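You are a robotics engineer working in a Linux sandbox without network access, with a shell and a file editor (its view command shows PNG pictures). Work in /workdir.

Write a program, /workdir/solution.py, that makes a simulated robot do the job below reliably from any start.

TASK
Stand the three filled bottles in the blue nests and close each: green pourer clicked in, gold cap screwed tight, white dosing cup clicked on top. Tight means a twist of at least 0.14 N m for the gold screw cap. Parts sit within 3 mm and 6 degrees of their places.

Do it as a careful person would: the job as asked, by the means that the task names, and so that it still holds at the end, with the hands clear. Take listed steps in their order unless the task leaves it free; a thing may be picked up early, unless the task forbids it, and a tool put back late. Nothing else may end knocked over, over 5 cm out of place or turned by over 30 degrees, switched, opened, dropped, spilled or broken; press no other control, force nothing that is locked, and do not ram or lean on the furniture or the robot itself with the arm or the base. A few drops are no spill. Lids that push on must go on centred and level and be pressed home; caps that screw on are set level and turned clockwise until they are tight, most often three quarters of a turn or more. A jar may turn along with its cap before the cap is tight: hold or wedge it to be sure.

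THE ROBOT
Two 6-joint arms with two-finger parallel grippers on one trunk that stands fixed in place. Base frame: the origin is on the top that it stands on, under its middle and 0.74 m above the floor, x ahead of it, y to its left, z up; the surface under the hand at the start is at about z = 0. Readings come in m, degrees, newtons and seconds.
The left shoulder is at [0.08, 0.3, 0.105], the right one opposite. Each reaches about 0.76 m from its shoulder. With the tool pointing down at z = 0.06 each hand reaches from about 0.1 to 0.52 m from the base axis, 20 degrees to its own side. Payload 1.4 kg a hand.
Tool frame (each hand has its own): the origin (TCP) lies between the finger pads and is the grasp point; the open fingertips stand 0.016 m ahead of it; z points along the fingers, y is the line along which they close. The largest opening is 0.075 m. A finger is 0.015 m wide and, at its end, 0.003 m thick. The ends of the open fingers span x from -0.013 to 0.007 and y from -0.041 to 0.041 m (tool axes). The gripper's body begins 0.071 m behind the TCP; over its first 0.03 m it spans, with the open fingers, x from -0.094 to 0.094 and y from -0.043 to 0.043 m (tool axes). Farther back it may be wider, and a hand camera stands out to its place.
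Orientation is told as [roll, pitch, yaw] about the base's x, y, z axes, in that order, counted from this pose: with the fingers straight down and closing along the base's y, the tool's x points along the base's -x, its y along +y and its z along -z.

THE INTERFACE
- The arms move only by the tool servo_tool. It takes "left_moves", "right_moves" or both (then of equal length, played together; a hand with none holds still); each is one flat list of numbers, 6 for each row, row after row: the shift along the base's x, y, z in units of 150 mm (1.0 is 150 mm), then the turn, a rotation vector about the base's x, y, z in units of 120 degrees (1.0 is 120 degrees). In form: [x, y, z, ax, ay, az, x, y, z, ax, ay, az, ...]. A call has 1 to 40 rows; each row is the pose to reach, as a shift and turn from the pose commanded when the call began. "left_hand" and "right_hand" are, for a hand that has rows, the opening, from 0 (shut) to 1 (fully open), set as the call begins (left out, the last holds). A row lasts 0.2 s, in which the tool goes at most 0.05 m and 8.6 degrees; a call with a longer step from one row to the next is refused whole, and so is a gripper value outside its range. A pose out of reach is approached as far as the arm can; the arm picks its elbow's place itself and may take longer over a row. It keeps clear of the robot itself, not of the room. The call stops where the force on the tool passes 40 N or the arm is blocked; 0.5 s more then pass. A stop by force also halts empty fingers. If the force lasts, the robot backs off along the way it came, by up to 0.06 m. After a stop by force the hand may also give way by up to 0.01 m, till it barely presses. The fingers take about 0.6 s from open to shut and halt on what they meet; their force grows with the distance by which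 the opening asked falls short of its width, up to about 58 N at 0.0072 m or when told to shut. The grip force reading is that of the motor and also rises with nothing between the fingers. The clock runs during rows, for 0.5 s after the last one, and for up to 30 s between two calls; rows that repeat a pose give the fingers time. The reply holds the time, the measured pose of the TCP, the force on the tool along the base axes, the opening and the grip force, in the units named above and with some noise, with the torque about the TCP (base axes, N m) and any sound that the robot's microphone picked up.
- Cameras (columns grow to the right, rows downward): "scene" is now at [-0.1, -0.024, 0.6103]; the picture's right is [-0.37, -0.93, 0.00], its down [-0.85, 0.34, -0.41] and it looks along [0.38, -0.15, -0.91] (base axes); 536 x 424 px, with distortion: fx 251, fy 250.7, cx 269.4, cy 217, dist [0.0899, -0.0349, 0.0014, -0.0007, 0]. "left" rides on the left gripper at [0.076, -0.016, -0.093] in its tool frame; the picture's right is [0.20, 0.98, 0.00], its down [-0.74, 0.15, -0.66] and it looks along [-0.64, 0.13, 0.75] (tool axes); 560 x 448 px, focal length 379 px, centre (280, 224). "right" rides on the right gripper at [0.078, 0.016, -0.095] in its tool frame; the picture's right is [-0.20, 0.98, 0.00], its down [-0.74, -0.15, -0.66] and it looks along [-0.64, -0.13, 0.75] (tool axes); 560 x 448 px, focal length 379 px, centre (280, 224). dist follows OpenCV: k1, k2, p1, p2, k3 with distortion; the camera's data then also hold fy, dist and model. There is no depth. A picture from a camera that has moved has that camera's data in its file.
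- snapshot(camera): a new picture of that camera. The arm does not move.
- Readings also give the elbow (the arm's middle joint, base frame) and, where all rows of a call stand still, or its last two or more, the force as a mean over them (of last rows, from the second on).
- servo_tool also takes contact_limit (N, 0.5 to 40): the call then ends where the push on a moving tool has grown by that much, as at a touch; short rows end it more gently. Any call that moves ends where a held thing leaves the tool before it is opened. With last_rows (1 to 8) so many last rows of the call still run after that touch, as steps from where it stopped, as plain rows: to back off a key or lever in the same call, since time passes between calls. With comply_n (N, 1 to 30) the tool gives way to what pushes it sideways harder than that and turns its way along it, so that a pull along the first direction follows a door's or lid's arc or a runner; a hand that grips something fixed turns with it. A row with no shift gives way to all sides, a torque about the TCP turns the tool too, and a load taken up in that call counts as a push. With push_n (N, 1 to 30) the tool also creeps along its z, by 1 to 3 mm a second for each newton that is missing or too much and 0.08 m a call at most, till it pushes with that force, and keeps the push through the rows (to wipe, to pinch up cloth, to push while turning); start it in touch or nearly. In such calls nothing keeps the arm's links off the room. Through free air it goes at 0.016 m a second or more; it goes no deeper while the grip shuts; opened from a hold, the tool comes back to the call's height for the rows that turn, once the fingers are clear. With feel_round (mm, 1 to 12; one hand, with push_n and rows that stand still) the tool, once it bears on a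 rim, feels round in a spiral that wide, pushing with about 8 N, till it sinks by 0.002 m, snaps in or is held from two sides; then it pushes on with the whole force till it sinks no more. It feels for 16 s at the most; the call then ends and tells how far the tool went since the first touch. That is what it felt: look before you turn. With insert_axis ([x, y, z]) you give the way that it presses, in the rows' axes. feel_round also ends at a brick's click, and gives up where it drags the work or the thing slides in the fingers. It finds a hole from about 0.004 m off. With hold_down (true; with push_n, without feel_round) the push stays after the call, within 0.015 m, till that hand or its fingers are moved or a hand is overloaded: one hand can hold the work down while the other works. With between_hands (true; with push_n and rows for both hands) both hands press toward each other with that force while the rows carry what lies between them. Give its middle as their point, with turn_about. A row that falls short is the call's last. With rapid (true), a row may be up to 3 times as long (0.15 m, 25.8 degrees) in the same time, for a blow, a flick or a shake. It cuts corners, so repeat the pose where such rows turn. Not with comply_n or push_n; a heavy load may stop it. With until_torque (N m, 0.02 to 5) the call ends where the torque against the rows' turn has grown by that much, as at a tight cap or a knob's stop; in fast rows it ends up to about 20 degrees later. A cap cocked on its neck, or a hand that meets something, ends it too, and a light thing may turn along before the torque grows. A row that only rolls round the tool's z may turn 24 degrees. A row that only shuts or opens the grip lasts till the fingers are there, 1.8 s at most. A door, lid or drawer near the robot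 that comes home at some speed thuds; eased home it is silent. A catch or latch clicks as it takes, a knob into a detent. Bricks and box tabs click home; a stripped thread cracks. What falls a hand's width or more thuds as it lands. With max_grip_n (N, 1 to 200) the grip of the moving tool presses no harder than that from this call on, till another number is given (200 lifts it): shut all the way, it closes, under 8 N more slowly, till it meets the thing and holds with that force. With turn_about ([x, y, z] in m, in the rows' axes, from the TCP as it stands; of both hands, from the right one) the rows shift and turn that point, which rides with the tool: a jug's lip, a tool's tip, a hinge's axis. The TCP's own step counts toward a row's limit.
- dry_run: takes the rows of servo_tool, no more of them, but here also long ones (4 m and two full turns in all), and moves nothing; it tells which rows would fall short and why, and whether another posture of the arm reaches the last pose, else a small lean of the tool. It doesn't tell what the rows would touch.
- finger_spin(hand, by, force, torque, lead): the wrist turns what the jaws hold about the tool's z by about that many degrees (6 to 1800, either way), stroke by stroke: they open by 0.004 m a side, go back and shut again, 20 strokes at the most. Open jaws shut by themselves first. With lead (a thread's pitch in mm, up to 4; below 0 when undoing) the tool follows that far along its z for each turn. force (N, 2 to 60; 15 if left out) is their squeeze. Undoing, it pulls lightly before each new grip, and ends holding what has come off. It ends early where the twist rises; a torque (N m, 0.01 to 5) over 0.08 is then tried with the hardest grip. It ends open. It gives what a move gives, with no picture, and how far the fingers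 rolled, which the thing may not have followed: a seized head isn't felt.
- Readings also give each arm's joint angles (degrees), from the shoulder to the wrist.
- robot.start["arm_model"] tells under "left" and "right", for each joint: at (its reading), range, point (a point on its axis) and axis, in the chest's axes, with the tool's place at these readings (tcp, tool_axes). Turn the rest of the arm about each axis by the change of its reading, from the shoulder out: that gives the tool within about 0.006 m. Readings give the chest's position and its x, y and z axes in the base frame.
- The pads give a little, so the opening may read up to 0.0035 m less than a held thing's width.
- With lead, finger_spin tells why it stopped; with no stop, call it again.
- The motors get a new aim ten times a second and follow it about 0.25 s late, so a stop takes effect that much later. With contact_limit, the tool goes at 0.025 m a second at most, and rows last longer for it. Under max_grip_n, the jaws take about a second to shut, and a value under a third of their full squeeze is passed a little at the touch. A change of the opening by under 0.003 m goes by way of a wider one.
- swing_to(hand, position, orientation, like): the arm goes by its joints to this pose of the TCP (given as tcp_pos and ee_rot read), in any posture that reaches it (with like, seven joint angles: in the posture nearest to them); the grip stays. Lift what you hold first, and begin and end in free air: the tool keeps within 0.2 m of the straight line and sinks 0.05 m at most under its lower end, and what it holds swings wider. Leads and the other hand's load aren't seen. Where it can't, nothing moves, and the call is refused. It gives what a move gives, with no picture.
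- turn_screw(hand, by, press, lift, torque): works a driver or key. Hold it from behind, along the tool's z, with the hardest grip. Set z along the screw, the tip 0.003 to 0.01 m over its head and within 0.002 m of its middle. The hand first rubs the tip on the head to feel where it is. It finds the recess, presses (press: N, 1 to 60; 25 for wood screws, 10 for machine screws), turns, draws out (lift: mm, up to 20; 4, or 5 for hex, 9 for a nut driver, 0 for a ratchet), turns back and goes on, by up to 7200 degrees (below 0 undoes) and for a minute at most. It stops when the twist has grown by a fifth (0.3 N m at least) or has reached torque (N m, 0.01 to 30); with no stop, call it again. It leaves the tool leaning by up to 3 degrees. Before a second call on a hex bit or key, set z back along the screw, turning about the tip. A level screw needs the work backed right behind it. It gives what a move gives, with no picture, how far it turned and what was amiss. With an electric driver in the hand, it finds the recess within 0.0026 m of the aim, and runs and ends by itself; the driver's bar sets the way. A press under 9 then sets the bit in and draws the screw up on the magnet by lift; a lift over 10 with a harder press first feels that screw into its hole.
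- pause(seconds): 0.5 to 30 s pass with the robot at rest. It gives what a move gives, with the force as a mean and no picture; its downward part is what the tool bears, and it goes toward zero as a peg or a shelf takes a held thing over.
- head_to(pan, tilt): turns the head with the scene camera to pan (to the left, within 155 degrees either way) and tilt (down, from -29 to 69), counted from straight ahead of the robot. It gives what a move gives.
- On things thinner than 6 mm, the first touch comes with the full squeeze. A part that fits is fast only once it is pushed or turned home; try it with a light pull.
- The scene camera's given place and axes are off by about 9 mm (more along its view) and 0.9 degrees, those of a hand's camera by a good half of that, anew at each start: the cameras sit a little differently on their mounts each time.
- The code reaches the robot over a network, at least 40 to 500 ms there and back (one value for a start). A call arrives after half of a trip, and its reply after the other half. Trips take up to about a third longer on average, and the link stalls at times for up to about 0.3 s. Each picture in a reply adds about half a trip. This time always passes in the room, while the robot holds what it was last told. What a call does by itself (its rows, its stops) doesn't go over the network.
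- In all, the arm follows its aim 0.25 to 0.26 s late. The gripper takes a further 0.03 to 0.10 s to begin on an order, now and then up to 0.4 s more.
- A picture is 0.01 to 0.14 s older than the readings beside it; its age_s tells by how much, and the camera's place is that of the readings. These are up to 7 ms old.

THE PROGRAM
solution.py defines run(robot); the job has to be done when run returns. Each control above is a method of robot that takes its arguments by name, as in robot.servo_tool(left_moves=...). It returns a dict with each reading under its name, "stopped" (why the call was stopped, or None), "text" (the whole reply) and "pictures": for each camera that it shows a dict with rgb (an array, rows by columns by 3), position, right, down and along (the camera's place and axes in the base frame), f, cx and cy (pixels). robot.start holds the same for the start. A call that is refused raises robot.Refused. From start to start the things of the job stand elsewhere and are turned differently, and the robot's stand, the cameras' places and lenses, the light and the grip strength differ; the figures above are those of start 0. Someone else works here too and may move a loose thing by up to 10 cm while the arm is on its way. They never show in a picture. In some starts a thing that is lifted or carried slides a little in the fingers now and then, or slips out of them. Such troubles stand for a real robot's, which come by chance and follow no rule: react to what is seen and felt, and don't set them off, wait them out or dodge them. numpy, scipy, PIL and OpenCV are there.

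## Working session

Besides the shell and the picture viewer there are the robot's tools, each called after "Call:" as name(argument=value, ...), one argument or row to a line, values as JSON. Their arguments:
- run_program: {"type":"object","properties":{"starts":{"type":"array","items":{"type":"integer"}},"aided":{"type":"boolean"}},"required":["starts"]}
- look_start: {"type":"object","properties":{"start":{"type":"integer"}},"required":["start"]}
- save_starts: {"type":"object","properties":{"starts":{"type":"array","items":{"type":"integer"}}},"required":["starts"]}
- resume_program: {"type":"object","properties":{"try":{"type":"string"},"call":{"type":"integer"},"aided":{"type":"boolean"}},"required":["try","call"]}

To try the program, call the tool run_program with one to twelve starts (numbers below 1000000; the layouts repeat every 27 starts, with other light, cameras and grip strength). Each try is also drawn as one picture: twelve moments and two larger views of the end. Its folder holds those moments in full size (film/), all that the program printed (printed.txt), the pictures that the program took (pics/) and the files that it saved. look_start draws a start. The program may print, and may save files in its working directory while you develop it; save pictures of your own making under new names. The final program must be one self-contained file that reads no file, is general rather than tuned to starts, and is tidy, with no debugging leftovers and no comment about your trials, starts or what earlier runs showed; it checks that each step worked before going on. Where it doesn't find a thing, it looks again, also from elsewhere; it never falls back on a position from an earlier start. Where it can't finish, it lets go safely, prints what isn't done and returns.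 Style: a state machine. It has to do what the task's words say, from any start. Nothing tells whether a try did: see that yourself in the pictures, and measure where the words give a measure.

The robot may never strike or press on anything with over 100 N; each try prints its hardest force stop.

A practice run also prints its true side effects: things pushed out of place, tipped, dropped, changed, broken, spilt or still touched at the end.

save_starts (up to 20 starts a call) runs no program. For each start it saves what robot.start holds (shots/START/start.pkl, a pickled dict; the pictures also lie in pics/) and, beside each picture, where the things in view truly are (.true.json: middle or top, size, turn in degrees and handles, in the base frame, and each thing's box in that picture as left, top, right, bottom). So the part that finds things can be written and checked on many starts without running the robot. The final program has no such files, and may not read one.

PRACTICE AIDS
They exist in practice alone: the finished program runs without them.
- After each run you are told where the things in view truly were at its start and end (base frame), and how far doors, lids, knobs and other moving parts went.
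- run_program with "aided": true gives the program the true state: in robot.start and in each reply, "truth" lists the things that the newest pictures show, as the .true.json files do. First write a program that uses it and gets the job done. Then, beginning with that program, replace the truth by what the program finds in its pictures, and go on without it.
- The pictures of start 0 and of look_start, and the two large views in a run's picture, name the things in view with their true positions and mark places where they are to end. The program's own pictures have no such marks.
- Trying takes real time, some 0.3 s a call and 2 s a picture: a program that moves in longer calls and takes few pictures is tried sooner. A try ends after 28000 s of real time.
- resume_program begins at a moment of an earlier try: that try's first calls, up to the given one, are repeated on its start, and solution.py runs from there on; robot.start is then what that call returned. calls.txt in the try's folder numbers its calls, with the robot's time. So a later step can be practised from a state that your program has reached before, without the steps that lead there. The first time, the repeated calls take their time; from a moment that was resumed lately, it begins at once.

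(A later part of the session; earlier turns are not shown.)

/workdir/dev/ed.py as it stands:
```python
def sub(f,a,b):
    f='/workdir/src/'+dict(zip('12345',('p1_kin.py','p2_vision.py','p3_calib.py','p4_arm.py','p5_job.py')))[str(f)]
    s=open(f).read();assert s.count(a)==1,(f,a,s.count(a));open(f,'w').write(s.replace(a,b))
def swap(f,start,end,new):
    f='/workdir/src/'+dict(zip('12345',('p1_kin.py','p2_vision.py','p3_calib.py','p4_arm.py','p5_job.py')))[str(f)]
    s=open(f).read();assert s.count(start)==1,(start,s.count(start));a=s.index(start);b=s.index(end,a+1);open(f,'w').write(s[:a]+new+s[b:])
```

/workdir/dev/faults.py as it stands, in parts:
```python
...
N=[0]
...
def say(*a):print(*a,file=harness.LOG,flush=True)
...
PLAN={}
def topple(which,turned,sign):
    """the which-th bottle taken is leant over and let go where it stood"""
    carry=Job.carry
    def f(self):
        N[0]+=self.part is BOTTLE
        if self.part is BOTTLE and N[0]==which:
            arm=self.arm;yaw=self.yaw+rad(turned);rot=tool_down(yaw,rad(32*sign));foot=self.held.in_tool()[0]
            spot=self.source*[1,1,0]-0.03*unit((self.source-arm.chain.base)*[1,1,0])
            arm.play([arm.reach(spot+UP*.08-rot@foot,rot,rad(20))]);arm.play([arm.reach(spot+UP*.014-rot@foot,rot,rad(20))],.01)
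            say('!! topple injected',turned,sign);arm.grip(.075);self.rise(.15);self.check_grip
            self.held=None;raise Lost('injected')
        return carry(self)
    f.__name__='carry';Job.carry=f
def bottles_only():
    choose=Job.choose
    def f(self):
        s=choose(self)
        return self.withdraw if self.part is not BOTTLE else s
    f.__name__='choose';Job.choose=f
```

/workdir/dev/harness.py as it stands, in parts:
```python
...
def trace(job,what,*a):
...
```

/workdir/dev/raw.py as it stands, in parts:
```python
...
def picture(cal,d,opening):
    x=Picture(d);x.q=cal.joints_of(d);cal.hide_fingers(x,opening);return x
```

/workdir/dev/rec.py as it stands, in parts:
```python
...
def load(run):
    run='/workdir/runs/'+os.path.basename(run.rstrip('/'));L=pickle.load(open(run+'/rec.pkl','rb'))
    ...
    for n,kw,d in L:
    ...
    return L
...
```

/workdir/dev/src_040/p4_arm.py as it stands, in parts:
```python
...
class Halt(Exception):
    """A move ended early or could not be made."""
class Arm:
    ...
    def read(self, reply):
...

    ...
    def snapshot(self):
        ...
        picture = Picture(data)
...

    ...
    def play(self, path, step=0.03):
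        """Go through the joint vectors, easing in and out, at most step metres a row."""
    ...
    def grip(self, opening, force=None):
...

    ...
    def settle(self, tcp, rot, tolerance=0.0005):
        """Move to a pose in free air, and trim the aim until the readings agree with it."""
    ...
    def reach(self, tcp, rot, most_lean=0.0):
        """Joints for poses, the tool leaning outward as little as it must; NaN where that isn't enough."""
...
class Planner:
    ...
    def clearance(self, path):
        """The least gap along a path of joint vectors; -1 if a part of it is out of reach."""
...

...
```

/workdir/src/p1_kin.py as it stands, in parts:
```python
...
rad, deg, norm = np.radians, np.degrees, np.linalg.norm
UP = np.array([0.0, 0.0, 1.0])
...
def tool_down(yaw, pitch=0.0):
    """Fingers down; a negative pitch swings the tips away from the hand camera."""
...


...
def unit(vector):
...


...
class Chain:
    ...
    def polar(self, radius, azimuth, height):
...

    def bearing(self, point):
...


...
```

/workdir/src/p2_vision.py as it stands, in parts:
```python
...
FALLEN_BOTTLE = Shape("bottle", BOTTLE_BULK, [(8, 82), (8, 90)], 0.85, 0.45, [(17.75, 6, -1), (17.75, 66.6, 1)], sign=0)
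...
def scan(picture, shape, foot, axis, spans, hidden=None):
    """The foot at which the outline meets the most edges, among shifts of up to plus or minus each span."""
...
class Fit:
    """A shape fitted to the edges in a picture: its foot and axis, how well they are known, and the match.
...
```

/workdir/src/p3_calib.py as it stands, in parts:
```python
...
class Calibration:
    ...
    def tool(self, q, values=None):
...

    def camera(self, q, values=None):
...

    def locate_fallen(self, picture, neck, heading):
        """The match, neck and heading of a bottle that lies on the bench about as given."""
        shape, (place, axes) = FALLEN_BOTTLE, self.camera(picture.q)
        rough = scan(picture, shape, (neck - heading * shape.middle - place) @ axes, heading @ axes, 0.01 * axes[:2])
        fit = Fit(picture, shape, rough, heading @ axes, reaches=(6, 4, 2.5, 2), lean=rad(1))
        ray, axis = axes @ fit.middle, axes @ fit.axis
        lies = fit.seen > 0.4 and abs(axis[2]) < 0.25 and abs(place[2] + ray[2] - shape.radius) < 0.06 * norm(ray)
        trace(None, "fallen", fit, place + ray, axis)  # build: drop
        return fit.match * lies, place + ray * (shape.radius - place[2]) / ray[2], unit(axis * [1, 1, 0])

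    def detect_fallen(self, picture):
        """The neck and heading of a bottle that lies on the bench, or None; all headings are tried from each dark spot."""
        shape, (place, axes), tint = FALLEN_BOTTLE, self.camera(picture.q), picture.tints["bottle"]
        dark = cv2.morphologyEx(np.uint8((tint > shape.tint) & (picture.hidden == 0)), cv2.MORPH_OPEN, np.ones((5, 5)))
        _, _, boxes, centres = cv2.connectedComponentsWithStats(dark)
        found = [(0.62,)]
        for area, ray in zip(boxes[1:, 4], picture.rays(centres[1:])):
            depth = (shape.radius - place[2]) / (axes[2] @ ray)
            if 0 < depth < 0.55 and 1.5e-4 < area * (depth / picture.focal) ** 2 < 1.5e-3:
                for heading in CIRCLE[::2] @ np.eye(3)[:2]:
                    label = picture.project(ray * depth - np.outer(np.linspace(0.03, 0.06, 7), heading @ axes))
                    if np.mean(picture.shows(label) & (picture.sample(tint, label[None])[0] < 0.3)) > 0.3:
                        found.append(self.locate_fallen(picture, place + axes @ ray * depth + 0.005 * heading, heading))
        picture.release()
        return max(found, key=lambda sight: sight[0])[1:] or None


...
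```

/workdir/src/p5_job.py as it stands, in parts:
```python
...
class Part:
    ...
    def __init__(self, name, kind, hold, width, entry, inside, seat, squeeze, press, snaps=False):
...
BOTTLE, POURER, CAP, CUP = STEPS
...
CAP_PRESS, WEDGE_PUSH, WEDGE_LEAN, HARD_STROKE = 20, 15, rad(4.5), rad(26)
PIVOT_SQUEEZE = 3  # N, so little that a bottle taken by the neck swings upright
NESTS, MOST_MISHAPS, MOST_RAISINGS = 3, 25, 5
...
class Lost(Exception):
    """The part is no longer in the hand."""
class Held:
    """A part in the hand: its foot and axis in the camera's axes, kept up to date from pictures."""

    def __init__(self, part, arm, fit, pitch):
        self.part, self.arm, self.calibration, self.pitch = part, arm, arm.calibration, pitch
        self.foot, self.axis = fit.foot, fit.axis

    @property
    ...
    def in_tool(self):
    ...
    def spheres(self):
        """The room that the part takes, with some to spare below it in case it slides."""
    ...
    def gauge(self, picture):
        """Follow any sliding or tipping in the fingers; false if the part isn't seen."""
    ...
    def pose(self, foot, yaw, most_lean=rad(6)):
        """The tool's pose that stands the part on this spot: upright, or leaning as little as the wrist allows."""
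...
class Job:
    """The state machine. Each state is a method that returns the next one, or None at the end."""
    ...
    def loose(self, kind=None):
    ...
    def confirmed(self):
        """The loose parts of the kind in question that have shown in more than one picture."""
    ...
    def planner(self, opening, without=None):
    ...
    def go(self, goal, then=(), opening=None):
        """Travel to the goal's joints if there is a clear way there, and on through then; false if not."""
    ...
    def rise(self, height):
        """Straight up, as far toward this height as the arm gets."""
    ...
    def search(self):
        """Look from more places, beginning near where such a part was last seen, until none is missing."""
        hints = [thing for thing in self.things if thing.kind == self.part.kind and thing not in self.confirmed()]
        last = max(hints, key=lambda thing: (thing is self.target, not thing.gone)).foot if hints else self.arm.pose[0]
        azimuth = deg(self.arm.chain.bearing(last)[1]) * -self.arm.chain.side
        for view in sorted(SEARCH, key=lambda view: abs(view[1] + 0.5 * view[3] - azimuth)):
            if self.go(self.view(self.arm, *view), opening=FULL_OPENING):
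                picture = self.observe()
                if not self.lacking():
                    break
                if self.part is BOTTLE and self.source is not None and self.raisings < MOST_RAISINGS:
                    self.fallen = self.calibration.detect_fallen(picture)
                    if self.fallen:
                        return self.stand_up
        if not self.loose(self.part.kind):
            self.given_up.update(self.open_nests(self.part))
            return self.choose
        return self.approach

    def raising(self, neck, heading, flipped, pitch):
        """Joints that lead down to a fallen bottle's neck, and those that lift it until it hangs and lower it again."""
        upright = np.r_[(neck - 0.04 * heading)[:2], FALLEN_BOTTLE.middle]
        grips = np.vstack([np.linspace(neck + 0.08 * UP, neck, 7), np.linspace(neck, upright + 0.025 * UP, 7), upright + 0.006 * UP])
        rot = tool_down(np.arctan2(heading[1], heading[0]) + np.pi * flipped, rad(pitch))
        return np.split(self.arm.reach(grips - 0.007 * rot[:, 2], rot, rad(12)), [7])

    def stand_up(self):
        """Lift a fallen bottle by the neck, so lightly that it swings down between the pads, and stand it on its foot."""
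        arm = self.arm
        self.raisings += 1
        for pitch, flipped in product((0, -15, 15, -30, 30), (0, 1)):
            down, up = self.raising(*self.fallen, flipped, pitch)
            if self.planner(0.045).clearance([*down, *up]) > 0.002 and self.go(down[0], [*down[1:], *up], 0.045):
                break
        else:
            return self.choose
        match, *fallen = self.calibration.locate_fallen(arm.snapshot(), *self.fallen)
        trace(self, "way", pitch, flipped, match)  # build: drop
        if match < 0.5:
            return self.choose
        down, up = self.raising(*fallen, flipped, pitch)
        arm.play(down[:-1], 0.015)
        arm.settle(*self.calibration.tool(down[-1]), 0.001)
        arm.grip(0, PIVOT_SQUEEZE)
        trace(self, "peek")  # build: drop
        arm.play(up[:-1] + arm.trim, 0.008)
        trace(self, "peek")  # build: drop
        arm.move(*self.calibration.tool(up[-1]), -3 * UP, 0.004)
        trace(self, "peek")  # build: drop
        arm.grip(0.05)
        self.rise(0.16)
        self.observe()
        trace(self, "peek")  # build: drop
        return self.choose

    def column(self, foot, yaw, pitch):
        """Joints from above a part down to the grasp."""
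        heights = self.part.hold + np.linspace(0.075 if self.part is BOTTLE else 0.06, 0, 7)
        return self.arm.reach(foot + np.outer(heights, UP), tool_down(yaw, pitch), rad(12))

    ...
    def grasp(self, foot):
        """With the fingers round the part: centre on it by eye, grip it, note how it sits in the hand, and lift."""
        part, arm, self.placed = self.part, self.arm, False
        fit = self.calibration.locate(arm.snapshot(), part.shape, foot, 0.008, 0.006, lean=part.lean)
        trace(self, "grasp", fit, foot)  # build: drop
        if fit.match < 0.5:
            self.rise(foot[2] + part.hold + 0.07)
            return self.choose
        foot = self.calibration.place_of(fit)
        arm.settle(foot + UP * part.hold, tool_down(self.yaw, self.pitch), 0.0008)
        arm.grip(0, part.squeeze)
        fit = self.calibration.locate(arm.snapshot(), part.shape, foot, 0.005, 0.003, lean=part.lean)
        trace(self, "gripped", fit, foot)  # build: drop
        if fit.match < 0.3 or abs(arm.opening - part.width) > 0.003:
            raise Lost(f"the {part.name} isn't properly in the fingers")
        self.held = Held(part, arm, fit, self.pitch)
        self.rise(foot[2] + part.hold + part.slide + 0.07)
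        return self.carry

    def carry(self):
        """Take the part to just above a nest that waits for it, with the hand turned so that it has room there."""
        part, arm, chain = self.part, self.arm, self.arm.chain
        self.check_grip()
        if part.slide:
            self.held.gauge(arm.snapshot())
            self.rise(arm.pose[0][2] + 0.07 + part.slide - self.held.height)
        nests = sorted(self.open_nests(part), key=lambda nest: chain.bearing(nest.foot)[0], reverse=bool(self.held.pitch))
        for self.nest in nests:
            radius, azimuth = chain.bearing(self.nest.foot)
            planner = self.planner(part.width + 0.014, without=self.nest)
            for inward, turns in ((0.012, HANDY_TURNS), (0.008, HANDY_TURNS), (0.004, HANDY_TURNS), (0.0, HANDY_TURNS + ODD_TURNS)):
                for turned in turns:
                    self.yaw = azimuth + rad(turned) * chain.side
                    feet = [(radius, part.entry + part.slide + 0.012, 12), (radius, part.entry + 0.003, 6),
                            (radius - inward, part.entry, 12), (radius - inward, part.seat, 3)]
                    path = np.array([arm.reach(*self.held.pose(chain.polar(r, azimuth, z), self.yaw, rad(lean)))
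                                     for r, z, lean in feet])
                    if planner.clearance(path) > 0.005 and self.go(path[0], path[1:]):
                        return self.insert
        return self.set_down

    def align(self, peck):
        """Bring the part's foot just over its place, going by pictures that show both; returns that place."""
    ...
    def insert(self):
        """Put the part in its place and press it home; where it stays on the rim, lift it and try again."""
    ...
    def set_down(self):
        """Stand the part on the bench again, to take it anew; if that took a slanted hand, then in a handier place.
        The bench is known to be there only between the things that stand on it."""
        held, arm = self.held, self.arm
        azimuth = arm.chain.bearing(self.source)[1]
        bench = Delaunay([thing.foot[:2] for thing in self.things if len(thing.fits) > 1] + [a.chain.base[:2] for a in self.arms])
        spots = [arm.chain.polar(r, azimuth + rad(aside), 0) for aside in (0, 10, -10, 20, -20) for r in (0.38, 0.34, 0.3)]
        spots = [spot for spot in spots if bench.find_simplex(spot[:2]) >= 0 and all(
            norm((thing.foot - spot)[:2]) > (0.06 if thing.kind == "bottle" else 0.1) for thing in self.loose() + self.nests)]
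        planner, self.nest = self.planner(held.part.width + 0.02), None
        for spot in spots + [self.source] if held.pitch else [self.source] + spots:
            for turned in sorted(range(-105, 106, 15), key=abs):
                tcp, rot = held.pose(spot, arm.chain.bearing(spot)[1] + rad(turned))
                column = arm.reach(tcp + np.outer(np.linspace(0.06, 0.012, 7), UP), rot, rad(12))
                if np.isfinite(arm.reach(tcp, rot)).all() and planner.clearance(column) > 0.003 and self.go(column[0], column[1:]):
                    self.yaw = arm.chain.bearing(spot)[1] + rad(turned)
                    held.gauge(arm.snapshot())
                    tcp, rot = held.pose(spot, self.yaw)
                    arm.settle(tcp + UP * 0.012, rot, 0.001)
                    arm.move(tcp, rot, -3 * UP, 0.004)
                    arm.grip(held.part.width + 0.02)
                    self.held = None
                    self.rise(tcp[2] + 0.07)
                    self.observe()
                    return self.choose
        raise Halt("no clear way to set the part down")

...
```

```bash
cd /workdir && python - <<'E'
import sys;sys.path.insert(0,'dev')
from ed import *
swap(5,'    def raising(self','    def column(self','''    def fallen_column(self, foot, heading, pitch):
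        """Joints from above a fallen bottle down round its body, with the hand slanted over its mouth."""
        rot = tool_down(np.arctan2(heading[1], heading[0]) + np.pi * (pitch < 0), pitch)
        grasp = foot + heading * FALLEN_HOLD - 0.006 * rot[:, 2]
        return self.arm.reach(grasp + np.outer(np.linspace(0.08, 0, 7), UP), rot, rad(6))

    def stand_up(self):
        """Take a fallen bottle in such a way that a quarter turn of the hand stands it on its foot."""
        arm, calibration, opening = self.arm, self.calibration, BOTTLE.width + 0.026
        self.raisings += 1
        for pitch in rad([35, 42, 28, -35, -42, -28]):
            column = self.fallen_column(*self.fallen, pitch)
            if self.planner(opening).clearance(column) > 0.003 and self.go(column[0], column[1:], opening):
                break
        else:
            raise Halt("no clear way to a fallen bottle")
        match, *self.fallen = calibration.locate_fallen(arm.snapshot(), *self.fallen)
        trace(self, "way", deg(pitch), match)  # build: drop
        if match < 0.5:
            return self.choose
        column = self.fallen_column(*self.fallen, pitch)
        arm.play(column[:-1], 0.015)
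        arm.settle(*calibration.tool(column[-1]), 0.001)
        arm.grip(0, 200)
        trace(self, "peek")  # build: drop
        if abs(arm.opening - BOTTLE.width) > 0.003:
            raise Lost("the fallen bottle isn't properly in the fingers")
        (place, axes), (foot, heading) = calibration.camera(arm.q), self.fallen
        self.held = Held(BOTTLE, arm, (foot - place) @ axes, heading @ axes, pitch - np.copysign(np.pi / 2, pitch))
        self.source = arm.pose[0] * [1, 1, 0]
        self.rise(0.15)
        trace(self, "peek")  # build: drop
        return self.set_down

''')
sub(5,'PIVOT_SQUEEZE = 3  # N, so little that a bottle taken by the neck swings upright','FALLEN_HOLD = 0.056  # how far from its foot a fallen bottle is taken')
sub(5,'''    def __init__(self, part, arm, fit, pitch):
        self.part, self.arm, self.calibration, self.pitch = part, arm, arm.calibration, pitch
        self.foot, self.axis = fit.foot, fit.axis
''','''    def __init__(self, part, arm, foot, axis, pitch):
        self.part, self.arm, self.calibration = part, arm, arm.calibration
        self.foot, self.axis, self.pitch = foot, axis, pitch
''')
sub(5,'Held(part, arm, fit, self.pitch)','Held(part, arm, fit.foot, fit.axis, self.pitch)')
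sub(5,'if self.part is BOTTLE and self.source is not None and self.raisings < MOST_RAISINGS:','if self.part is BOTTLE and not self.confirmed() and self.raisings < MOST_RAISINGS:')
sub(5,'''                    held.gauge(arm.snapshot())
                    tcp, rot = held.pose(spot, self.yaw)
''','''                    held.gauge(arm.snapshot())
                    trace(self, "align", tcp)  # build: drop
                    tcp, rot = held.pose(spot, self.yaw)
''')
sub(5,'''                    arm.grip(held.part.width + 0.02)
''','''                    trace(self, "peek")  # build: drop
                    arm.grip(held.part.width + 0.02)
''')
swap(3,'    def locate_fallen(self','    def detect_fallen','''    def locate_fallen(self, picture, foot, heading):
        """The match, foot and heading of a bottle that lies on the bench about as given."""
        shape, (place, axes) = FALLEN_BOTTLE, self.camera(picture.q)
        rough = scan(picture, shape, (foot - place) @ axes, heading @ axes, 0.01 * axes[:2])
        fit = Fit(picture, shape, rough, heading @ axes, reaches=(6, 4, 2.5, 2), lean=rad(1))
        ray, axis = axes @ fit.middle, axes @ fit.axis
        lies = fit.seen > 0.4 and abs(axis[2]) < 0.25 and abs(place[2] + ray[2] - shape.radius) < 0.06 * norm(ray)
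        trace(None, "fallen", fit, place + ray, axis)  # build: drop
        heading = unit(axis * [1, 1, 0])
        return fit.match * lies, place + ray * (shape.radius - place[2]) / ray[2] - heading * shape.middle, heading

''')
sub(3,'The neck and heading of a bottle that lies on the bench, or None','The foot and heading of a bottle that lies on the bench, or None')
sub(3,'place + axes @ ray * depth + 0.005 * heading, heading','place + axes @ ray * depth - 0.081 * heading, heading')
E
python - <<'E'
s=open('/workdir/dev/faults.py').read()
a=s.index('def topple(');b=s.index('def bottles_only')
s=s[:a]+'''def topple(which,turned,sign):
    """the which-th bottle taken is leant over and let go near where it stood"""
    carry=Job.carry
    def f(self):
        N[0]+=self.part is BOTTLE
        if self.part is BOTTLE and N[0]==which:
            arm=self.arm;foot=self.held.in_tool()[0];az=arm.chain.bearing(self.source)[1]
            for r,da,dt in product((.3,.33,.27,.36),(0,-10,10,-20),(0,15,-15)):
                spot=arm.chain.polar(r,az+rad(da)*-arm.chain.side,0);rot=tool_down(az+rad(turned+dt),rad(32*sign))
                path=arm.reach(spot+np.outer([.08,.05,.016],UP)-rot@foot,rot,rad(6))
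                pl=self.planner(.075);pl.spheres=pl.spheres[:-len(self.held.spheres())]
                if pl.clearance(path)>.01 and all(norm((t.foot-spot)[:2])>.1 for t in self.loose()+self.nests) and self.go(path[0],path[1:]):break
            else:say('!! no topple');return carry(self)
            arm.play(path,.01)
            say('!! topple injected',turned,sign);arm.grip(.075);self.rise(.15)
            self.held=None;raise Lost('injected')
        return carry(self)
    f.__name__='carry';Job.carry=f
'''+s[b:]
open('/workdir/dev/faults.py','w').write(s)
E
cat > solution.py <<'E'
import sys;sys.path[:0]=['/workdir/dev']
import harness,faults
harness.PEEK=True
run=faults.run
faults.PLAN={162:'topple(3,0,1);bottles_only()',163:'topple(3,0,-1);bottles_only()',164:'topple(3,60,1);bottles_only()',165:'topple(3,-60,-1);bottles_only()',166:'topple(3,70,-1);bottles_only()',167:'topple(3,-70,1);bottles_only()','any':'topple(2,30,1);bottles_only()'}
E
cat > dev/fall.sh <<'E'
for d in /workdir/runs/$1_start*; do echo "--- $d"; grep "no topple" $d/trace.txt; sed -n '/topple injected/,$p' $d/trace.txt | grep -E "== (stand_up|set_down|pick|withdraw|abandon)|fallen|way|peek|!!|align.*yaw.*tilt[1-9]" | grep -v "carry: injected\|Not done" | head -${2:-14} | cut -c1-190; done
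E
```

```text
(no output)
```

Call:
run_program(
  starts=[162,163,164,165,166,167],
  aided=true,
)

```text
start 162: the program ran to its end; ended at 297 s after 183 calls; force stops 0; side effects: none; picture: runs/046_start162/film.png
truly, at the start (base frame, m): filled amber bottle middle [0.254, 0.073, 0.047], turned -89.0 degrees; filled amber bottle middle [0.192, 0.159, 0.047], turned -102.0 degrees; filled amber bottle middle [0.096, 0.071, 0.047], turned -64.0 degrees; green pourer middle [0.178, -0.485, 0.013], turned -173.0 degrees; gold screw cap middle [0.244, -0.477, 0.016], turned -173.0 degrees; white dosing cup middle [0.309, -0.469, 0.017], turned -173.0 degrees; green pourer middle [0.186, -0.55, 0.013], turned -173.0 degrees; gold screw cap middle [0.252, -0.543, 0.016], turned -173.0 degrees; white dosing cup middle [0.317, -0.535, 0.017], turned -173.0 degrees; green pourer middle [0.194, -0.616, 0.013], turned -173.0 degrees; gold screw cap middle [0.26, -0.608, 0.016], turned -173.0 degrees; white dosing cup middle [0.325, -0.6, 0.017], turned -173.0 degrees; grey closure tray middle [0.252, -0.543, 0.006], turned -83.0 degrees
truly, at the end (base frame, m): filled amber bottle middle [0.195, -0.2, 0.055], turned -131.0 degrees; filled amber bottle middle [0.194, -0.1, 0.055], turned -43.0 degrees; filled amber bottle middle [0.195, -0.3, 0.055], turned -163.0 degrees; green pourer middle [0.178, -0.485, 0.013], turned -173.0 degrees; gold screw cap middle [0.244, -0.477, 0.016], turned -173.0 degrees; white dosing cup middle [0.309, -0.469, 0.017], turned -173.0 degrees; green pourer middle [0.186, -0.55, 0.013], turned -173.0 degrees; gold screw cap middle [0.252, -0.543, 0.016], turned -173.0 degrees; white dosing cup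 middle [0.317, -0.535, 0.017], turned -173.0 degrees; green pourer middle [0.194, -0.616, 0.013], turned -173.0 degrees; gold screw cap middle [0.26, -0.608, 0.016], turned -173.0 degrees; white dosing cup middle [0.325, -0.6, 0.017], turned -173.0 degrees; grey closure tray middle [0.252, -0.543, 0.006], turned -83.0 degrees; leaflet middle [0.437, -0.156, 0.133], turned -84.0 degrees
Not done: nest 1 lacks its pourer, screw cap, dosing cup; nest 2 lacks its pourer, screw cap, dosing cup; nest 3 lacks its pourer, screw cap, dosing cup

start 163: the program ran to its end; ended at 485 s after 416 calls; force stops 0; side effects: none; picture: runs/046_start163/film.png
truly, at the start (base frame, m): filled amber bottle middle [0.29, 0.414, 0.047], turned -71.0 degrees; filled amber bottle middle [0.059, 0.435, 0.047], turned -105.0 degrees; filled amber bottle middle [0.135, 0.42, 0.047], turned -114.0 degrees; green pourer middle [0.129, -0.052, 0.013], turned -168.0 degrees; gold screw cap middle [0.194, -0.039, 0.016], turned -168.0 degrees; white dosing cup middle [0.258, -0.025, 0.017], turned -168.0 degrees; green pourer middle [0.142, -0.117, 0.013], turned -168.0 degrees; gold screw cap middle [0.207, -0.103, 0.016], turned -168.0 degrees; white dosing cup middle [0.272, -0.09, 0.017], turned -168.0 degrees; green pourer middle [0.156, -0.181, 0.013], turned -168.0 degrees; gold screw cap middle [0.22, -0.168, 0.016], turned -168.0 degrees; white dosing cup middle [0.285, -0.155, 0.017], turned -168.0 degrees; leaflet middle [0.492, 0.105, 0.133], turned -94.0 degrees; grey closure tray middle [0.207, -0.103, 0.006], turned -78.0 degrees
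truly, at the end (base frame, m): filled amber bottle middle [0.194, 0.2, 0.055], turned -122.0 degrees; filled amber bottle middle [0.053, 0.538, 0.018], turned -175.0 degrees; filled amber bottle middle [0.195, 0.3, 0.055], turned -115.0 degrees; green pourer middle [0.129, -0.052, 0.013], turned -168.0 degrees; gold screw cap middle [0.194, -0.039, 0.016], turned -168.0 degrees; white dosing cup middle [0.258, -0.025, 0.017], turned -168.0 degrees; green pourer middle [0.142, -0.117, 0.013], turned -168.0 degrees; gold screw cap middle [0.207, -0.103, 0.016], turned -168.0 degrees; white dosing cup middle [0.272, -0.09, 0.017], turned -168.0 degrees; green pourer middle [0.156, -0.181, 0.013], turned -168.0 degrees; gold screw cap middle [0.22, -0.168, 0.016], turned -168.0 degrees; white dosing cup middle [0.285, -0.155, 0.017], turned -168.0 degrees; syrup bottle middle [0.145, -0.855, 0.048], turned -10.0 degrees; syrup bottle middle [0.07, -0.855, 0.048], turned -150.0 degrees; syrup bottle middle [0.22, -0.855, 0.048], turned -175.0 degrees; syrup bottle middle [0.145, -0.93, 0.048], turned -80.0 degrees
carry: injected
Not done: nest 1 lacks its bottle, pourer, screw cap, dosing cup; nest 2 lacks its pourer, screw cap, dosing cup; nest 3 lacks its pourer, screw cap, dosing cup

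start 164: the program ran to its end; ended at 341 s after 213 calls; force stops 0; side effects: none; picture: runs/046_start164/film.png
truly, at the start (base frame, m): filled amber bottle middle [0.204, 0.061, 0.047], turned -53.0 degrees; filled amber bottle middle [0.268, 0.142, 0.047], turned -97.0 degrees; filled amber bottle middle [0.118, -0.03, 0.047], turned -58.0 degrees; green pourer middle [0.038, -0.507, 0.013], turned -161.0 degrees; gold screw cap middle [0.101, -0.486, 0.016], turned -161.0 degrees; white dosing cup middle [0.164, -0.465, 0.017], turned -161.0 degrees; green pourer middle [0.059, -0.57, 0.013], turned -161.0 degrees; gold screw cap middle [0.122, -0.549, 0.016], turned -161.0 degrees; white dosing cup middle [0.185, -0.528, 0.017], turned -161.0 degrees; green pourer middle [0.08, -0.632, 0.013], turned -161.0 degrees; gold screw cap middle [0.143, -0.611, 0.016], turned -161.0 degrees; white dosing cup middle [0.205, -0.591, 0.017], turned -161.0 degrees; leaflet middle [0.487, -0.145, 0.133], turned -93.0 degrees; grey closure tray middle [0.122, -0.549, 0.006], turned -71.0 degrees
truly, at the end (base frame, m): filled amber bottle middle [0.195, -0.2, 0.055], turned -101.0 degrees; filled amber bottle middle [0.195, -0.1, 0.055], turned -17.0 degrees; filled amber bottle middle [0.195, -0.3, 0.055], turned -150.0 degrees; green pourer middle [0.038, -0.507, 0.013], turned -161.0 degrees; gold screw cap middle [0.101, -0.486, 0.016], turned -161.0 degrees; white dosing cup middle [0.164, -0.465, 0.017], turned -161.0 degrees; green pourer middle [0.059, -0.57, 0.013], turned -161.0 degrees; gold screw cap middle [0.122, -0.549, 0.016], turned -161.0 degrees; white dosing cup middle [0.185, -0.528, 0.017], turned -161.0 degrees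; green pourer middle [0.08, -0.632, 0.013], turned -161.0 degrees; gold screw cap middle [0.143, -0.611, 0.016], turned -161.0 degrees; white dosing cup middle [0.205, -0.591, 0.017], turned -161.0 degrees; grey closure tray middle [0.122, -0.549, 0.006], turned -71.0 degrees
carry: injected
Not done: nest 1 lacks its pourer, screw cap, dosing cup; nest 2 lacks its pourer, screw cap, dosing cup; nest 3 lacks its pourer, screw cap, dosing cup

start 165: the program ran to its end; ended at 424 s after 353 calls; force stops 0; side effects: none; picture: runs/046_start165/film.png
truly, at the start (base frame, m): filled amber bottle middle [0.117, -0.085, 0.047], turned -105.0 degrees; filled amber bottle middle [0.184, 0.056, 0.047], turned -162.0 degrees; filled amber bottle middle [0.104, 0.022, 0.047], turned -103.0 degrees; green pourer middle [0.14, -0.459, 0.013], turned 145.0 degrees; white dosing cup middle [0.249, -0.534, 0.017], turned 145.0 degrees; green pourer middle [0.103, -0.513, 0.013], turned 145.0 degrees; gold screw cap middle [0.157, -0.551, 0.016], turned 145.0 degrees; white dosing cup middle [0.211, -0.589, 0.017], turned 145.0 degrees; green pourer middle [0.065, -0.568, 0.013], turned 145.0 degrees; gold screw cap middle [0.119, -0.605, 0.016], turned 145.0 degrees; white dosing cup middle [0.173, -0.643, 0.017], turned 145.0 degrees; grey closure tray middle [0.157, -0.551, 0.006], turned -125.0 degrees
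truly, at the end (base frame, m): filled amber bottle middle [0.122, -0.017, 0.018], turned 129.0 degrees; green pourer middle [0.14, -0.459, 0.013], turned 145.0 degrees; gold screw cap middle [0.194, -0.497, 0.016], turned 145.0 degrees; white dosing cup middle [0.249, -0.534, 0.017], turned 145.0 degrees; green pourer middle [0.103, -0.513, 0.013], turned 145.0 degrees; gold screw cap middle [0.157, -0.551, 0.016], turned 145.0 degrees; white dosing cup middle [0.211, -0.589, 0.017], turned 145.0 degrees; green pourer middle [0.065, -0.568, 0.013], turned 145.0 degrees; gold screw cap middle [0.119, -0.605, 0.016], turned 145.0 degrees; white dosing cup middle [0.173, -0.643, 0.017], turned 145.0 degrees; grey closure tray middle [0.157, -0.551, 0.006], turned -125.0 degrees; blue keeper plate middle [0.275, 0.93, 0.02], turned -86.0 degrees
carry: injected
Not done: nest 1 lacks its bottle, pourer, screw cap, dosing cup; nest 2 lacks its pourer, screw cap, dosing cup; nest 3 lacks its pourer, screw cap, dosing cup

start 166: the program ran to its end; ended at 461 s after 269 calls; force stops 2, the hardest at 54 N; side effects: none; picture: runs/046_start166/film.png
truly, at the start (base frame, m): filled amber bottle middle [0.211, 0.037, 0.047], turned -82.0 degrees; filled amber bottle middle [0.198, 0.142, 0.047], turned -96.0 degrees; filled amber bottle middle [0.087, 0.045, 0.047], turned -54.0 degrees; green pourer middle [0.092, -0.506, 0.013], turned -168.0 degrees; gold screw cap middle [0.157, -0.492, 0.016], turned -168.0 degrees; white dosing cup middle [0.221, -0.478, 0.017], turned -168.0 degrees; green pourer middle [0.106, -0.57, 0.013], turned -168.0 degrees; gold screw cap middle [0.171, -0.556, 0.016], turned -168.0 degrees; white dosing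 cup middle [0.235, -0.542, 0.017], turned -168.0 degrees; green pourer middle [0.12, -0.635, 0.013], turned -168.0 degrees; gold screw cap middle [0.185, -0.621, 0.016], turned -168.0 degrees; white dosing cup middle [0.249, -0.607, 0.017], turned -168.0 degrees; grey closure tray middle [0.171, -0.556, 0.006], turned -78.0 degrees
truly, at the end (base frame, m): filled amber bottle middle [0.195, -0.3, 0.055], turned -174.0 degrees; filled amber bottle middle [0.195, -0.101, 0.055], turned -110.0 degrees; filled amber bottle middle [0.195, -0.2, 0.055], turned -117.0 degrees; green pourer middle [0.092, -0.506, 0.013], turned -168.0 degrees; gold screw cap middle [0.157, -0.492, 0.016], turned -168.0 degrees; white dosing cup middle [0.221, -0.478, 0.017], turned -168.0 degrees; green pourer middle [0.106, -0.57, 0.013], turned -168.0 degrees; gold screw cap middle [0.171, -0.556, 0.016], turned -168.0 degrees; white dosing cup middle [0.235, -0.542, 0.017], turned -168.0 degrees; green pourer middle [0.12, -0.635, 0.013], turned -168.0 degrees; gold screw cap middle [0.185, -0.621, 0.016], turned -168.0 degrees; white dosing cup middle [0.249, -0.607, 0.017], turned -168.0 degrees; grey closure tray middle [0.171, -0.556, 0.006], turned -78.0 degrees; leaflet middle [0.449, -0.181, 0.133], turned -86.0 degrees
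carry: injected
stand_up: stopped in row 2 (right hand): the force on the tool passed its limit at 48 N (the readings are from after the stop); the commanded pose is now the measured one
stand_up: stopped in row 3 (right hand): the force on the tool passed its limit at 54 N (the readings are from after the stop); the commanded pose is now the measured one
Not done: nest 1 lacks its pourer, screw cap, dosing cup; nest 2 lacks its pourer, screw cap, dosing cup; nest 3 lacks its pourer, screw cap, dosing cup

start 167: the program ran to its end; ended at 367 s after 218 calls; force stops 0; side effects: none; picture: runs/046_start167/film.png
truly, at the start (base frame, m): filled amber bottle middle [0.207, -0.051, 0.047], turned -91.0 degrees; filled amber bottle middle [0.178, 0.099, 0.047], turned -124.0 degrees; filled amber bottle middle [0.051, -0.076, 0.047], turned -91.0 degrees; green pourer middle [0.059, -0.508, 0.013], turned 169.0 degrees; gold screw cap middle [0.124, -0.52, 0.016], turned 169.0 degrees; white dosing cup middle [0.189, -0.533, 0.017], turned 169.0 degrees; green pourer middle [0.047, -0.573, 0.013], turned 169.0 degrees; gold screw cap middle [0.111, -0.585, 0.016], turned 169.0 degrees; white dosing cup middle [0.176, -0.597, 0.017], turned 169.0 degrees; green pourer middle [0.034, -0.637, 0.013], turned 169.0 degrees; gold screw cap middle [0.099, -0.65, 0.016], turned 169.0 degrees; white dosing cup middle [0.164, -0.662, 0.017], turned 169.0 degrees; leaflet middle [0.407, -0.288, 0.133], turned -92.0 degrees; grey closure tray middle [0.111, -0.585, 0.006], turned -101.0 degrees
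truly, at the end (base frame, m): filled amber bottle middle [0.195, -0.349, 0.055], turned 179.0 degrees; filled amber bottle middle [0.196, -0.25, 0.055], turned 169.0 degrees; green pourer middle [0.059, -0.508, 0.013], turned 169.0 degrees; gold screw cap middle [0.124, -0.52, 0.016], turned 169.0 degrees; white dosing cup middle [0.189, -0.533, 0.017], turned 169.0 degrees; green pourer middle [0.047, -0.573, 0.013], turned 169.0 degrees; gold screw cap middle [0.111, -0.585, 0.016], turned 169.0 degrees; white dosing cup middle [0.176, -0.597, 0.017], turned 169.0 degrees; green pourer middle [0.034, -0.637, 0.013], turned 169.0 degrees; gold screw cap middle [0.099, -0.65, 0.016], turned 169.0 degrees; white dosing cup middle [0.164, -0.662, 0.017], turned 169.0 degrees; grey closure tray middle [0.111, -0.585, 0.006], turned -101.0 degrees; leaflet middle [0.407, -0.288, 0.133], turned -92.0 degrees; blue keeper plate middle [0.275, 0.88, 0.02], turned -86.0 degrees
carry: injected
Not done: nest 1 lacks its pourer, screw cap, dosing cup; nest 2 lacks its pourer, screw cap, dosing cup; nest 3 lacks its pourer, screw cap, dosing cup
```

```bash
cd /workdir && bash dev/fall.sh 046 22
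```

```text
--- /workdir/runs/046_start162
!! no topple
--- /workdir/runs/046_start163
!! topple injected 0 -1
     fallen m0.89 s1.00 neck[ 48.6 499.   15.6] heading -86 slope 0
 195   261 == stand_up bottle tcp[ 59.1 471.6 161.2] bottle0 pourer3 cap3 cup3
 202   268   way (np.float64(-28.0), np.float64(0.0))
     fallen m0.88 s1.00 neck[ 48.6 498.9  15.6] heading -86 slope 0
     fallen m0.90 s1.00 neck[ 48.9 498.7  15.9] heading -86 slope 0
 210   275 == stand_up bottle tcp[ 59.  471.9 160.1] bottle0 pourer3 cap3 cup3
 217   282   way (np.float64(-28.0), np.float64(0.0))
     fallen m0.89 s1.00 neck[ 48.2 498.8  15.7] heading -86 slope 0
     fallen m0.90 s1.00 neck[ 48.6 498.7  16. ] heading -86 slope 0
 225   289 == stand_up bottle tcp[ 60.3 470.7 161.4] bottle0 pourer3 cap3 cup3
 232   296   way (np.float64(-28.0), np.float64(0.0))
     fallen m0.91 s1.00 neck[ 48.5 499.2  15.4] heading -86 slope 0
 240   304 == stand_up bottle tcp[ 60.  472.4 161.9] bottle0 pourer3 cap3 cup3
 247   311   way (np.float64(-28.0), np.float64(0.0))
     fallen m0.89 s1.00 neck[ 48.4 498.8  15.5] heading -86 slope 0
     fallen m0.89 s1.00 neck[ 48.6 498.6  15.9] heading -85 slope 0
 255   319 == stand_up bottle tcp[ 60.4 470.5 160.6] bottle0 pourer3 cap3 cup3
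 262   326   way (np.float64(-28.0), np.float64(0.0))
 414   477 == withdraw pourer tcp[ 14.7 134.4 161.1] bottle0 pourer3 cap3 cup3
--- /workdir/runs/046_start164
!! topple injected 60 1
     fallen m0.75 s1.00 neck[247.    7.6  14.3] heading 123 slope -1
 142   232 == stand_up bottle tcp[ 160.8 -125.8  191.3] bottle0 pourer3 cap3 cup3
     fallen m0.83 s1.00 neck[245.6   5.6  17.5] heading 125 slope -1
 147   241   way (np.float64(28.0), np.float64(0.8297872340425532))
 152   248   peek tcp[260.9 -17.8  23.1] F[-0.8 -1.2  1.3] op 0.0339 T[amber [0.26, -0.024, 0.017] yaw36 tilt90 z-0.007]
 154   252   peek tcp[259.3 -15.9 139.3] F[ 0.4  0.  -1. ] op 0.0339 T[amber [0.259, -0.021, 0.132] yaw38 tilt86 z0.105]
 154   252 == set_down bottle tcp[259.3 -15.9 139.3] bottle0 pourer3 cap3 cup3
 157   257   align m0.79 err [40.  -0.1 30.1] held [48.8 -0.5 32.3] ax[-51.3  -0.2] yaw -0 r 0.369 z 49.3 T[amber [0.211, 0.04, 0.094] yaw9 tilt3 z0.047]
 161   270   peek tcp[219.3  36.2  57.9] F[-0.6 -1.   2.7] op 0.0339 T[amber [0.215, 0.044, 0.047] yaw9 tilt3 z0.0]
 177   290 == pick bottle tcp[225.1  41.3 127.6] bottle1 pourer3 cap3 cup3
 191   311   align m0.96 err [-0.6 -0.3 27.4] held [-0.3 -0.3 47.5] ax[ 0.1 -0.8] yaw -15 r 0.242 z 63.7 T[amber [0.192, -0.1, 0.111] yaw-17 tilt1 z0.064]
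 196   317   align m0.95 err [ 0.4 -0.6  0.1] held [-0.3 -0.2 47.5] ax[ 0.1 -0.8] yaw -15 r 0.243 z 35.9 T[amber [0.193, -0.1, 0.083] yaw-16 tilt1 z0.036]
 199   319   align m0.95 err [ 0.1 -0.3  0.2] held [-0.3 -0.3 47.5] ax[ 0.1 -0.7] yaw -15 r 0.242 z 36.1 T[amber [0.193, -0.1, 0.083] yaw-16 tilt1 z0.036]
 211   336 == withdraw pourer tcp[ 201.3 -104.   128.3] bottle0 pourer3 cap3 cup3
--- /workdir/runs/046_start165
!! topple injected -60 -1
     fallen m0.94 s1.00 neck[ 88.5 -35.1  13.4] heading -141 slope 0
     fallen m0.95 s1.00 neck[ 88.4 -36.2  14.8] heading -140 slope 1
 153   213 == stand_up bottle tcp[ 61.2 -98.6 189.5] bottle0 pourer3 cap3 cup3
 158   221   way (np.float64(-35.0), np.float64(0.0))
     fallen m0.92 s1.00 neck[ 88.4 -35.2  13.3] heading -141 slope 0
     fallen m0.92 s1.00 neck[ 88.4 -36.3  14.8] heading -140 slope 1
 163   228 == stand_up bottle tcp[ 60.8 -98.4 190.5] bottle0 pourer3 cap3 cup3
 168   236   way (np.float64(-35.0), np.float64(0.0))
     fallen m0.93 s1.00 neck[ 88.8 -35.2  13.6] heading -141 slope 0
     fallen m0.95 s1.00 neck[ 88.8 -36.3  15. ] heading -140 slope 1
 173   243 == stand_up bottle tcp[ 59.7 -98.5 189.5] bottle0 pourer3 cap3 cup3
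 178   251   way (np.float64(-35.0), np.float64(0.0))
     fallen m0.95 s1.00 neck[ 88.4 -35.1  13.2] heading -141 slope 0
     fallen m0.95 s1.00 neck[ 88.4 -36.3  14.7] heading -140 slope 1
 183   258 == stand_up bottle tcp[ 61.5 -99.7 190. ] bottle0 pourer3 cap3 cup3
 188   266   way (np.float64(-35.0), np.float64(0.0))
     fallen m0.92 s1.00 neck[ 88.5 -35.1  13.6] heading -141 slope 0
     fallen m0.94 s1.00 neck[ 88.5 -36.1  14.8] heading -140 slope 1
 193   273 == stand_up bottle tcp[ 61.1 -99.3 190.4] bottle0 pourer3 cap3 cup3
 198   281   way (np.float64(-35.0), np.float64(0.0))
 351   422 == withdraw pourer tcp[  15.3 -466.1  160.7] bottle0 pourer3 cap3 cup4
--- /workdir/runs/046_start166
!! topple injected 70 -1
     fallen m0.93 s0.86 neck[ 84.  -92.2  16.4] heading -54 slope -0
 154   261 == stand_up bottle tcp[ 103.2 -134.7  161.6] bottle0 pourer3 cap3 cup3
     fallen m0.79 s1.00 neck[ 82.2 -93.2  16.5] heading -55 slope 0
 159   272   way (np.float64(35.0), np.float64(0.7914560946310731))
!! stand_up: stopped in row 2 (right hand): the force on the tool passed its limit at 48 N (the readings are from after the stop); the commanded pose is now the measured one
     fallen m0.94 s0.86 neck[ 83.7 -92.2  16.6] heading -54 slope -0
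 173   296 == stand_up bottle tcp[ 104.8 -133.1  160.7] bottle0 pourer3 cap3 cup3
     fallen m0.77 s1.00 neck[ 81.8 -92.9  16.5] heading -55 slope 0
 178   307   way (np.float64(35.0), np.float64(0.7673448928953968))
!! stand_up: stopped in row 3 (right hand): the force on the tool passed its limit at 54 N (the readings are from after the stop); the commanded pose is now the measured one
     fallen m0.94 s0.85 neck[ 83.8 -92.5  16.3] heading -54 slope -0
 192   330 == stand_up bottle tcp[ 103.4 -133.9  159.9] bottle0 pourer3 cap3 cup3
     fallen m0.79 s1.00 neck[ 82.  -93.   16.3] heading -55 slope 0
 197   342   way (np.float64(35.0), np.float64(0.7924712113468609))
 204   352   peek tcp[ 65.8 -72.3  21.9] F[ 0.2 -1.7  0.3] op 0.0339 T[amber [0.071, -0.067, 0.017] yaw-147 tilt90 z-0.007]
 206   356   peek tcp[ 69.2 -72.2 147.1] F[-0.4  0.3 -1.1] op 0.0339 T[amber [0.073, -0.066, 0.142] yaw-147 tilt89 z0.117]
 206   356 == set_down bottle tcp[ 69.2 -72.2 147.1] bottle0 pourer3 cap3 cup3
 212   370   align m0.76 err [47.5  1.5 36.3] held [47.1  1.7 38.1] ax[-46.8  -2.3] yaw 16 r 0.375 z 59.2 T[amber [0.087, 0.072, 0.102] yaw-21 tilt1 z0.055]
 215   382   peek tcp[68.8 75.7 63.5] F[0.9 0.5 4.3] op 0.0338 T[amber [0.084, 0.073, 0.047] yaw-21 tilt1 z0.0]
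 236   410 == pick bottle tcp[ 69.6  82.6 127.8] bottle1 pourer3 cap3 cup3
 252   435   align m0.97 err [-0.6  0.1 30.1] held [-0.2 -0.4 51.6] ax[ 0.9 -0.2] yaw -15 r 0.239 z 66.1 T[amber [0.193, -0.1, 0.113] yaw-111 tilt1 z0.066]
--- /workdir/runs/046_start167
!! topple injected -70 1
     fallen m0.77 s1.00 neck[150.8  -0.8  15.7] heading 0 slope -2
 149   252 == stand_up bottle tcp[ 60.1 -98.9 191.2] bottle0 pourer3 cap3 cup4
     fallen m0.79 s1.00 neck[149.2  -5.6  15.8] heading -2 slope -1
 154   262   way (np.float64(35.0), np.float64(0.794247342280457))
 158   269   peek tcp[122.1  -4.2  24. ] F[-0.1  0.8 -0.2] op 0.0344 T[amber [0.1, -0.007, 0.018] yaw-92 tilt90 z-0.007]
 160   273   peek tcp[124.6  -4.4 143.9] F[-1.3  0.2 -2.1] op 0.0344 T[amber [0.102, -0.004, 0.136] yaw-89 tilt88 z0.11]
 160   273 == set_down bottle tcp[124.6  -4.4 143.9] bottle0 pourer3 cap3 cup4
 164   281   align m0.75 err [42.8  1.5 36.4] held [44.2 -0.2 37.6] ax[-48.1  -0.6] yaw 0 r 0.290 z 57.5 T[amber [0.111, -0.017, 0.1] yaw31 tilt3 z0.052]
 168   294   peek tcp[120.  -10.6  61.4] F[-0.1 -1.   4.6] op 0.0344 T[amber [0.11, -0.011, 0.047] yaw31 tilt3 z0.0]
 184   315 == pick bottle tcp[121.6  -6.8 127.3] bottle1 pourer3 cap3 cup3
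 216   362 == withdraw pourer tcp[ 205.4 -148.6  128.2] bottle0 pourer3 cap3 cup3
```

```bash
cd /workdir/dev && cat pics.py; python - <<'E'
import pickle,numpy as np
L=pickle.load(open('/workdir/runs/046_start166/rec.pkl','rb'))
for i in list(range(156,166))+list(range(178,184))+list(range(197,205)):
    n,kw,r=L[i];print(i,n,{k:(len(v)//6 if k.endswith('moves') else v) for k,v in kw.items()},r.get('right_tcp_pos'),r.get('right_ee_rot'),r.get('right_wrist_force'),r.get('right_opening'),(r.get('stopped') or '')[:60])
E
```

```text
"""pics.py RUN call call ... -> m2.png (the pictures taken at or just before these calls)"""
import sys
from rec import *
L=load(sys.argv[1]);T=[]
for c in map(int,sys.argv[2:]):
    while not L[c][2].get('pictures') or L[c][1].get('peek') and False:c-=1
    p=list(L[c][2]['pictures'].values())[-1];im=cv2.imread(p['file']);cv2.putText(im,str(c),(3,18),0,.7,(255,0,255),2);T.append(im)
cols=min(len(T),3)
while len(T)%cols:T.append(T[0]*0)
cv2.imwrite('m2.png',np.vstack([np.hstack(T[i:i+cols]) for i in range(0,len(T),cols)]))
156 servo_tool {'right_moves': 3, 'right_hand': np.float64(0.8)} [0.1127, -0.1274, 0.1589] [-1.0, -3.6, 80.1] [-0.2, -0.3, -1.5] 0.0601 
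157 servo_tool {'right_moves': 16} [0.073, -0.096, 0.1457] [2.8, -2.0, 3.3] [-0.2, 0.3, 0.2] 0.0601 
158 servo_tool {'right_moves': 13} [0.0722, -0.0671, 0.1033] [8.2, 34.5, -45.3] [0.4, 0.8, 0.5] 0.0601 
159 snapshot {'camera': 'right'} None None None None 
160 servo_tool {'right_moves': 8} [0.0722, -0.0656, 0.0429] [8.6, 34.7, -45.8] [-3.5, -4.0, 7.9] 0.0597 
161 servo_tool {'right_moves': 4} [0.071, -0.0656, 0.0406] [8.2, 35.0, -45.7] [-5.6, -14.4, 31.3] 0.0589 
162 servo_tool {'right_moves': 4} [0.0688, -0.069, 0.0411] [7.5, 35.3, -45.5] [2.8, 0.2, 0.7] 0.0583 stopped in row 2 (right hand): the force on the tool passed 
163 servo_tool {'right_moves': 2} [0.0698, -0.0684, 0.0415] [7.9, 35.4, -45.5] [-0.9, -0.6, 0.4] 0.0583 
164 servo_tool {'right_moves': 3, 'right_hand': 0.7773333333333333} [0.0698, -0.0684, 0.0415] [7.9, 35.4, -45.5] [-0.2, -1.4, 0.8] 0.0583 
165 servo_tool {'right_moves': 13} [0.0702, -0.067, 0.1494] [8.4, 35.6, -45.3] [0.0, -0.3, -0.8] 0.0583 
178 snapshot {'camera': 'right'} None None None None 
179 servo_tool {'right_moves': 8} [0.0727, -0.0648, 0.0429] [8.7, 34.6, -45.7] [-3.7, -6.2, 11.4] 0.0594 
180 servo_tool {'right_moves': 4} [0.0721, -0.0654, 0.0407] [8.3, 34.8, -45.7] [-7.0, -17.3, 30.8] 0.0586 
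181 servo_tool {'right_moves': 4} [0.0689, -0.0692, 0.0412] [6.5, 34.5, -46.6] [-0.3, -2.0, 0.7] 0.0583 stopped in row 3 (right hand): the force on the tool passed 
182 servo_tool {'right_moves': 2} [0.0709, -0.0663, 0.0414] [7.5, 34.7, -46.0] [1.0, 0.0, 0.9] 0.0583 
183 servo_tool {'right_moves': 3, 'right_hand': 0.7773333333333333} [0.0709, -0.0664, 0.0413] [7.5, 34.7, -46.0] [0.9, 0.2, 0.8] 0.0583 
197 snapshot {'camera': 'right'} None None None None 
198 servo_tool {'right_moves': 8} [0.0704, -0.0668, 0.0369] [8.2, 34.7, -46.0] [-0.9, -0.6, -1.0] 0.0601 
199 servo_tool {'right_moves': 4} [0.0698, -0.0673, 0.0242] [7.4, 34.6, -46.4] [-0.2, -0.3, 1.0] 0.0601 
200 servo_tool {'right_moves': 2} [0.0702, -0.0673, 0.0235] [7.6, 34.6, -46.4] [-1.4, -0.8, 1.3] 0.0601 
201 servo_tool {'right_moves': 2} [0.0701, -0.0672, 0.0238] [7.7, 34.6, -46.4] [-0.2, 0.2, -1.6] 0.0601 
202 servo_tool {'right_moves': 2} [0.0705, -0.0676, 0.0237] [8.0, 34.8, -46.0] [-3.2, -1.4, 2.3] 0.06 
203 servo_tool {'right_moves': 6, 'right_hand': 0.0, 'max_grip_n': 200} [0.0705, -0.0671, 0.024] [8.6, 34.6, -45.1] [0.2, -1.7, 0.3] 0.0339 
204 snapshot {'camera': 'right', 'peek': 1} None None None None 
```

```bash
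cd /workdir/dev && python pics.py /workdir/runs/046_start166 159 197 204 && cp m2.png m3.png && python pics.py /workdir/runs/046_start165 158 && cp m2.png m4.png && python pics.py /workdir/runs/046_start163 202 && cp m2.png m5.png && python - <<'E'
import cv2,numpy as np
a=cv2.imread('m3.png');b=np.hstack([cv2.resize(cv2.imread(f),(560,448)) for f in('m4.png','m5.png','m5.png')]);b[:,1120:]=0
cv2.imwrite('m2.png',np.vstack([cv2.resize(a,(1680,448)),b]))
E
```

```text
(no output)
```

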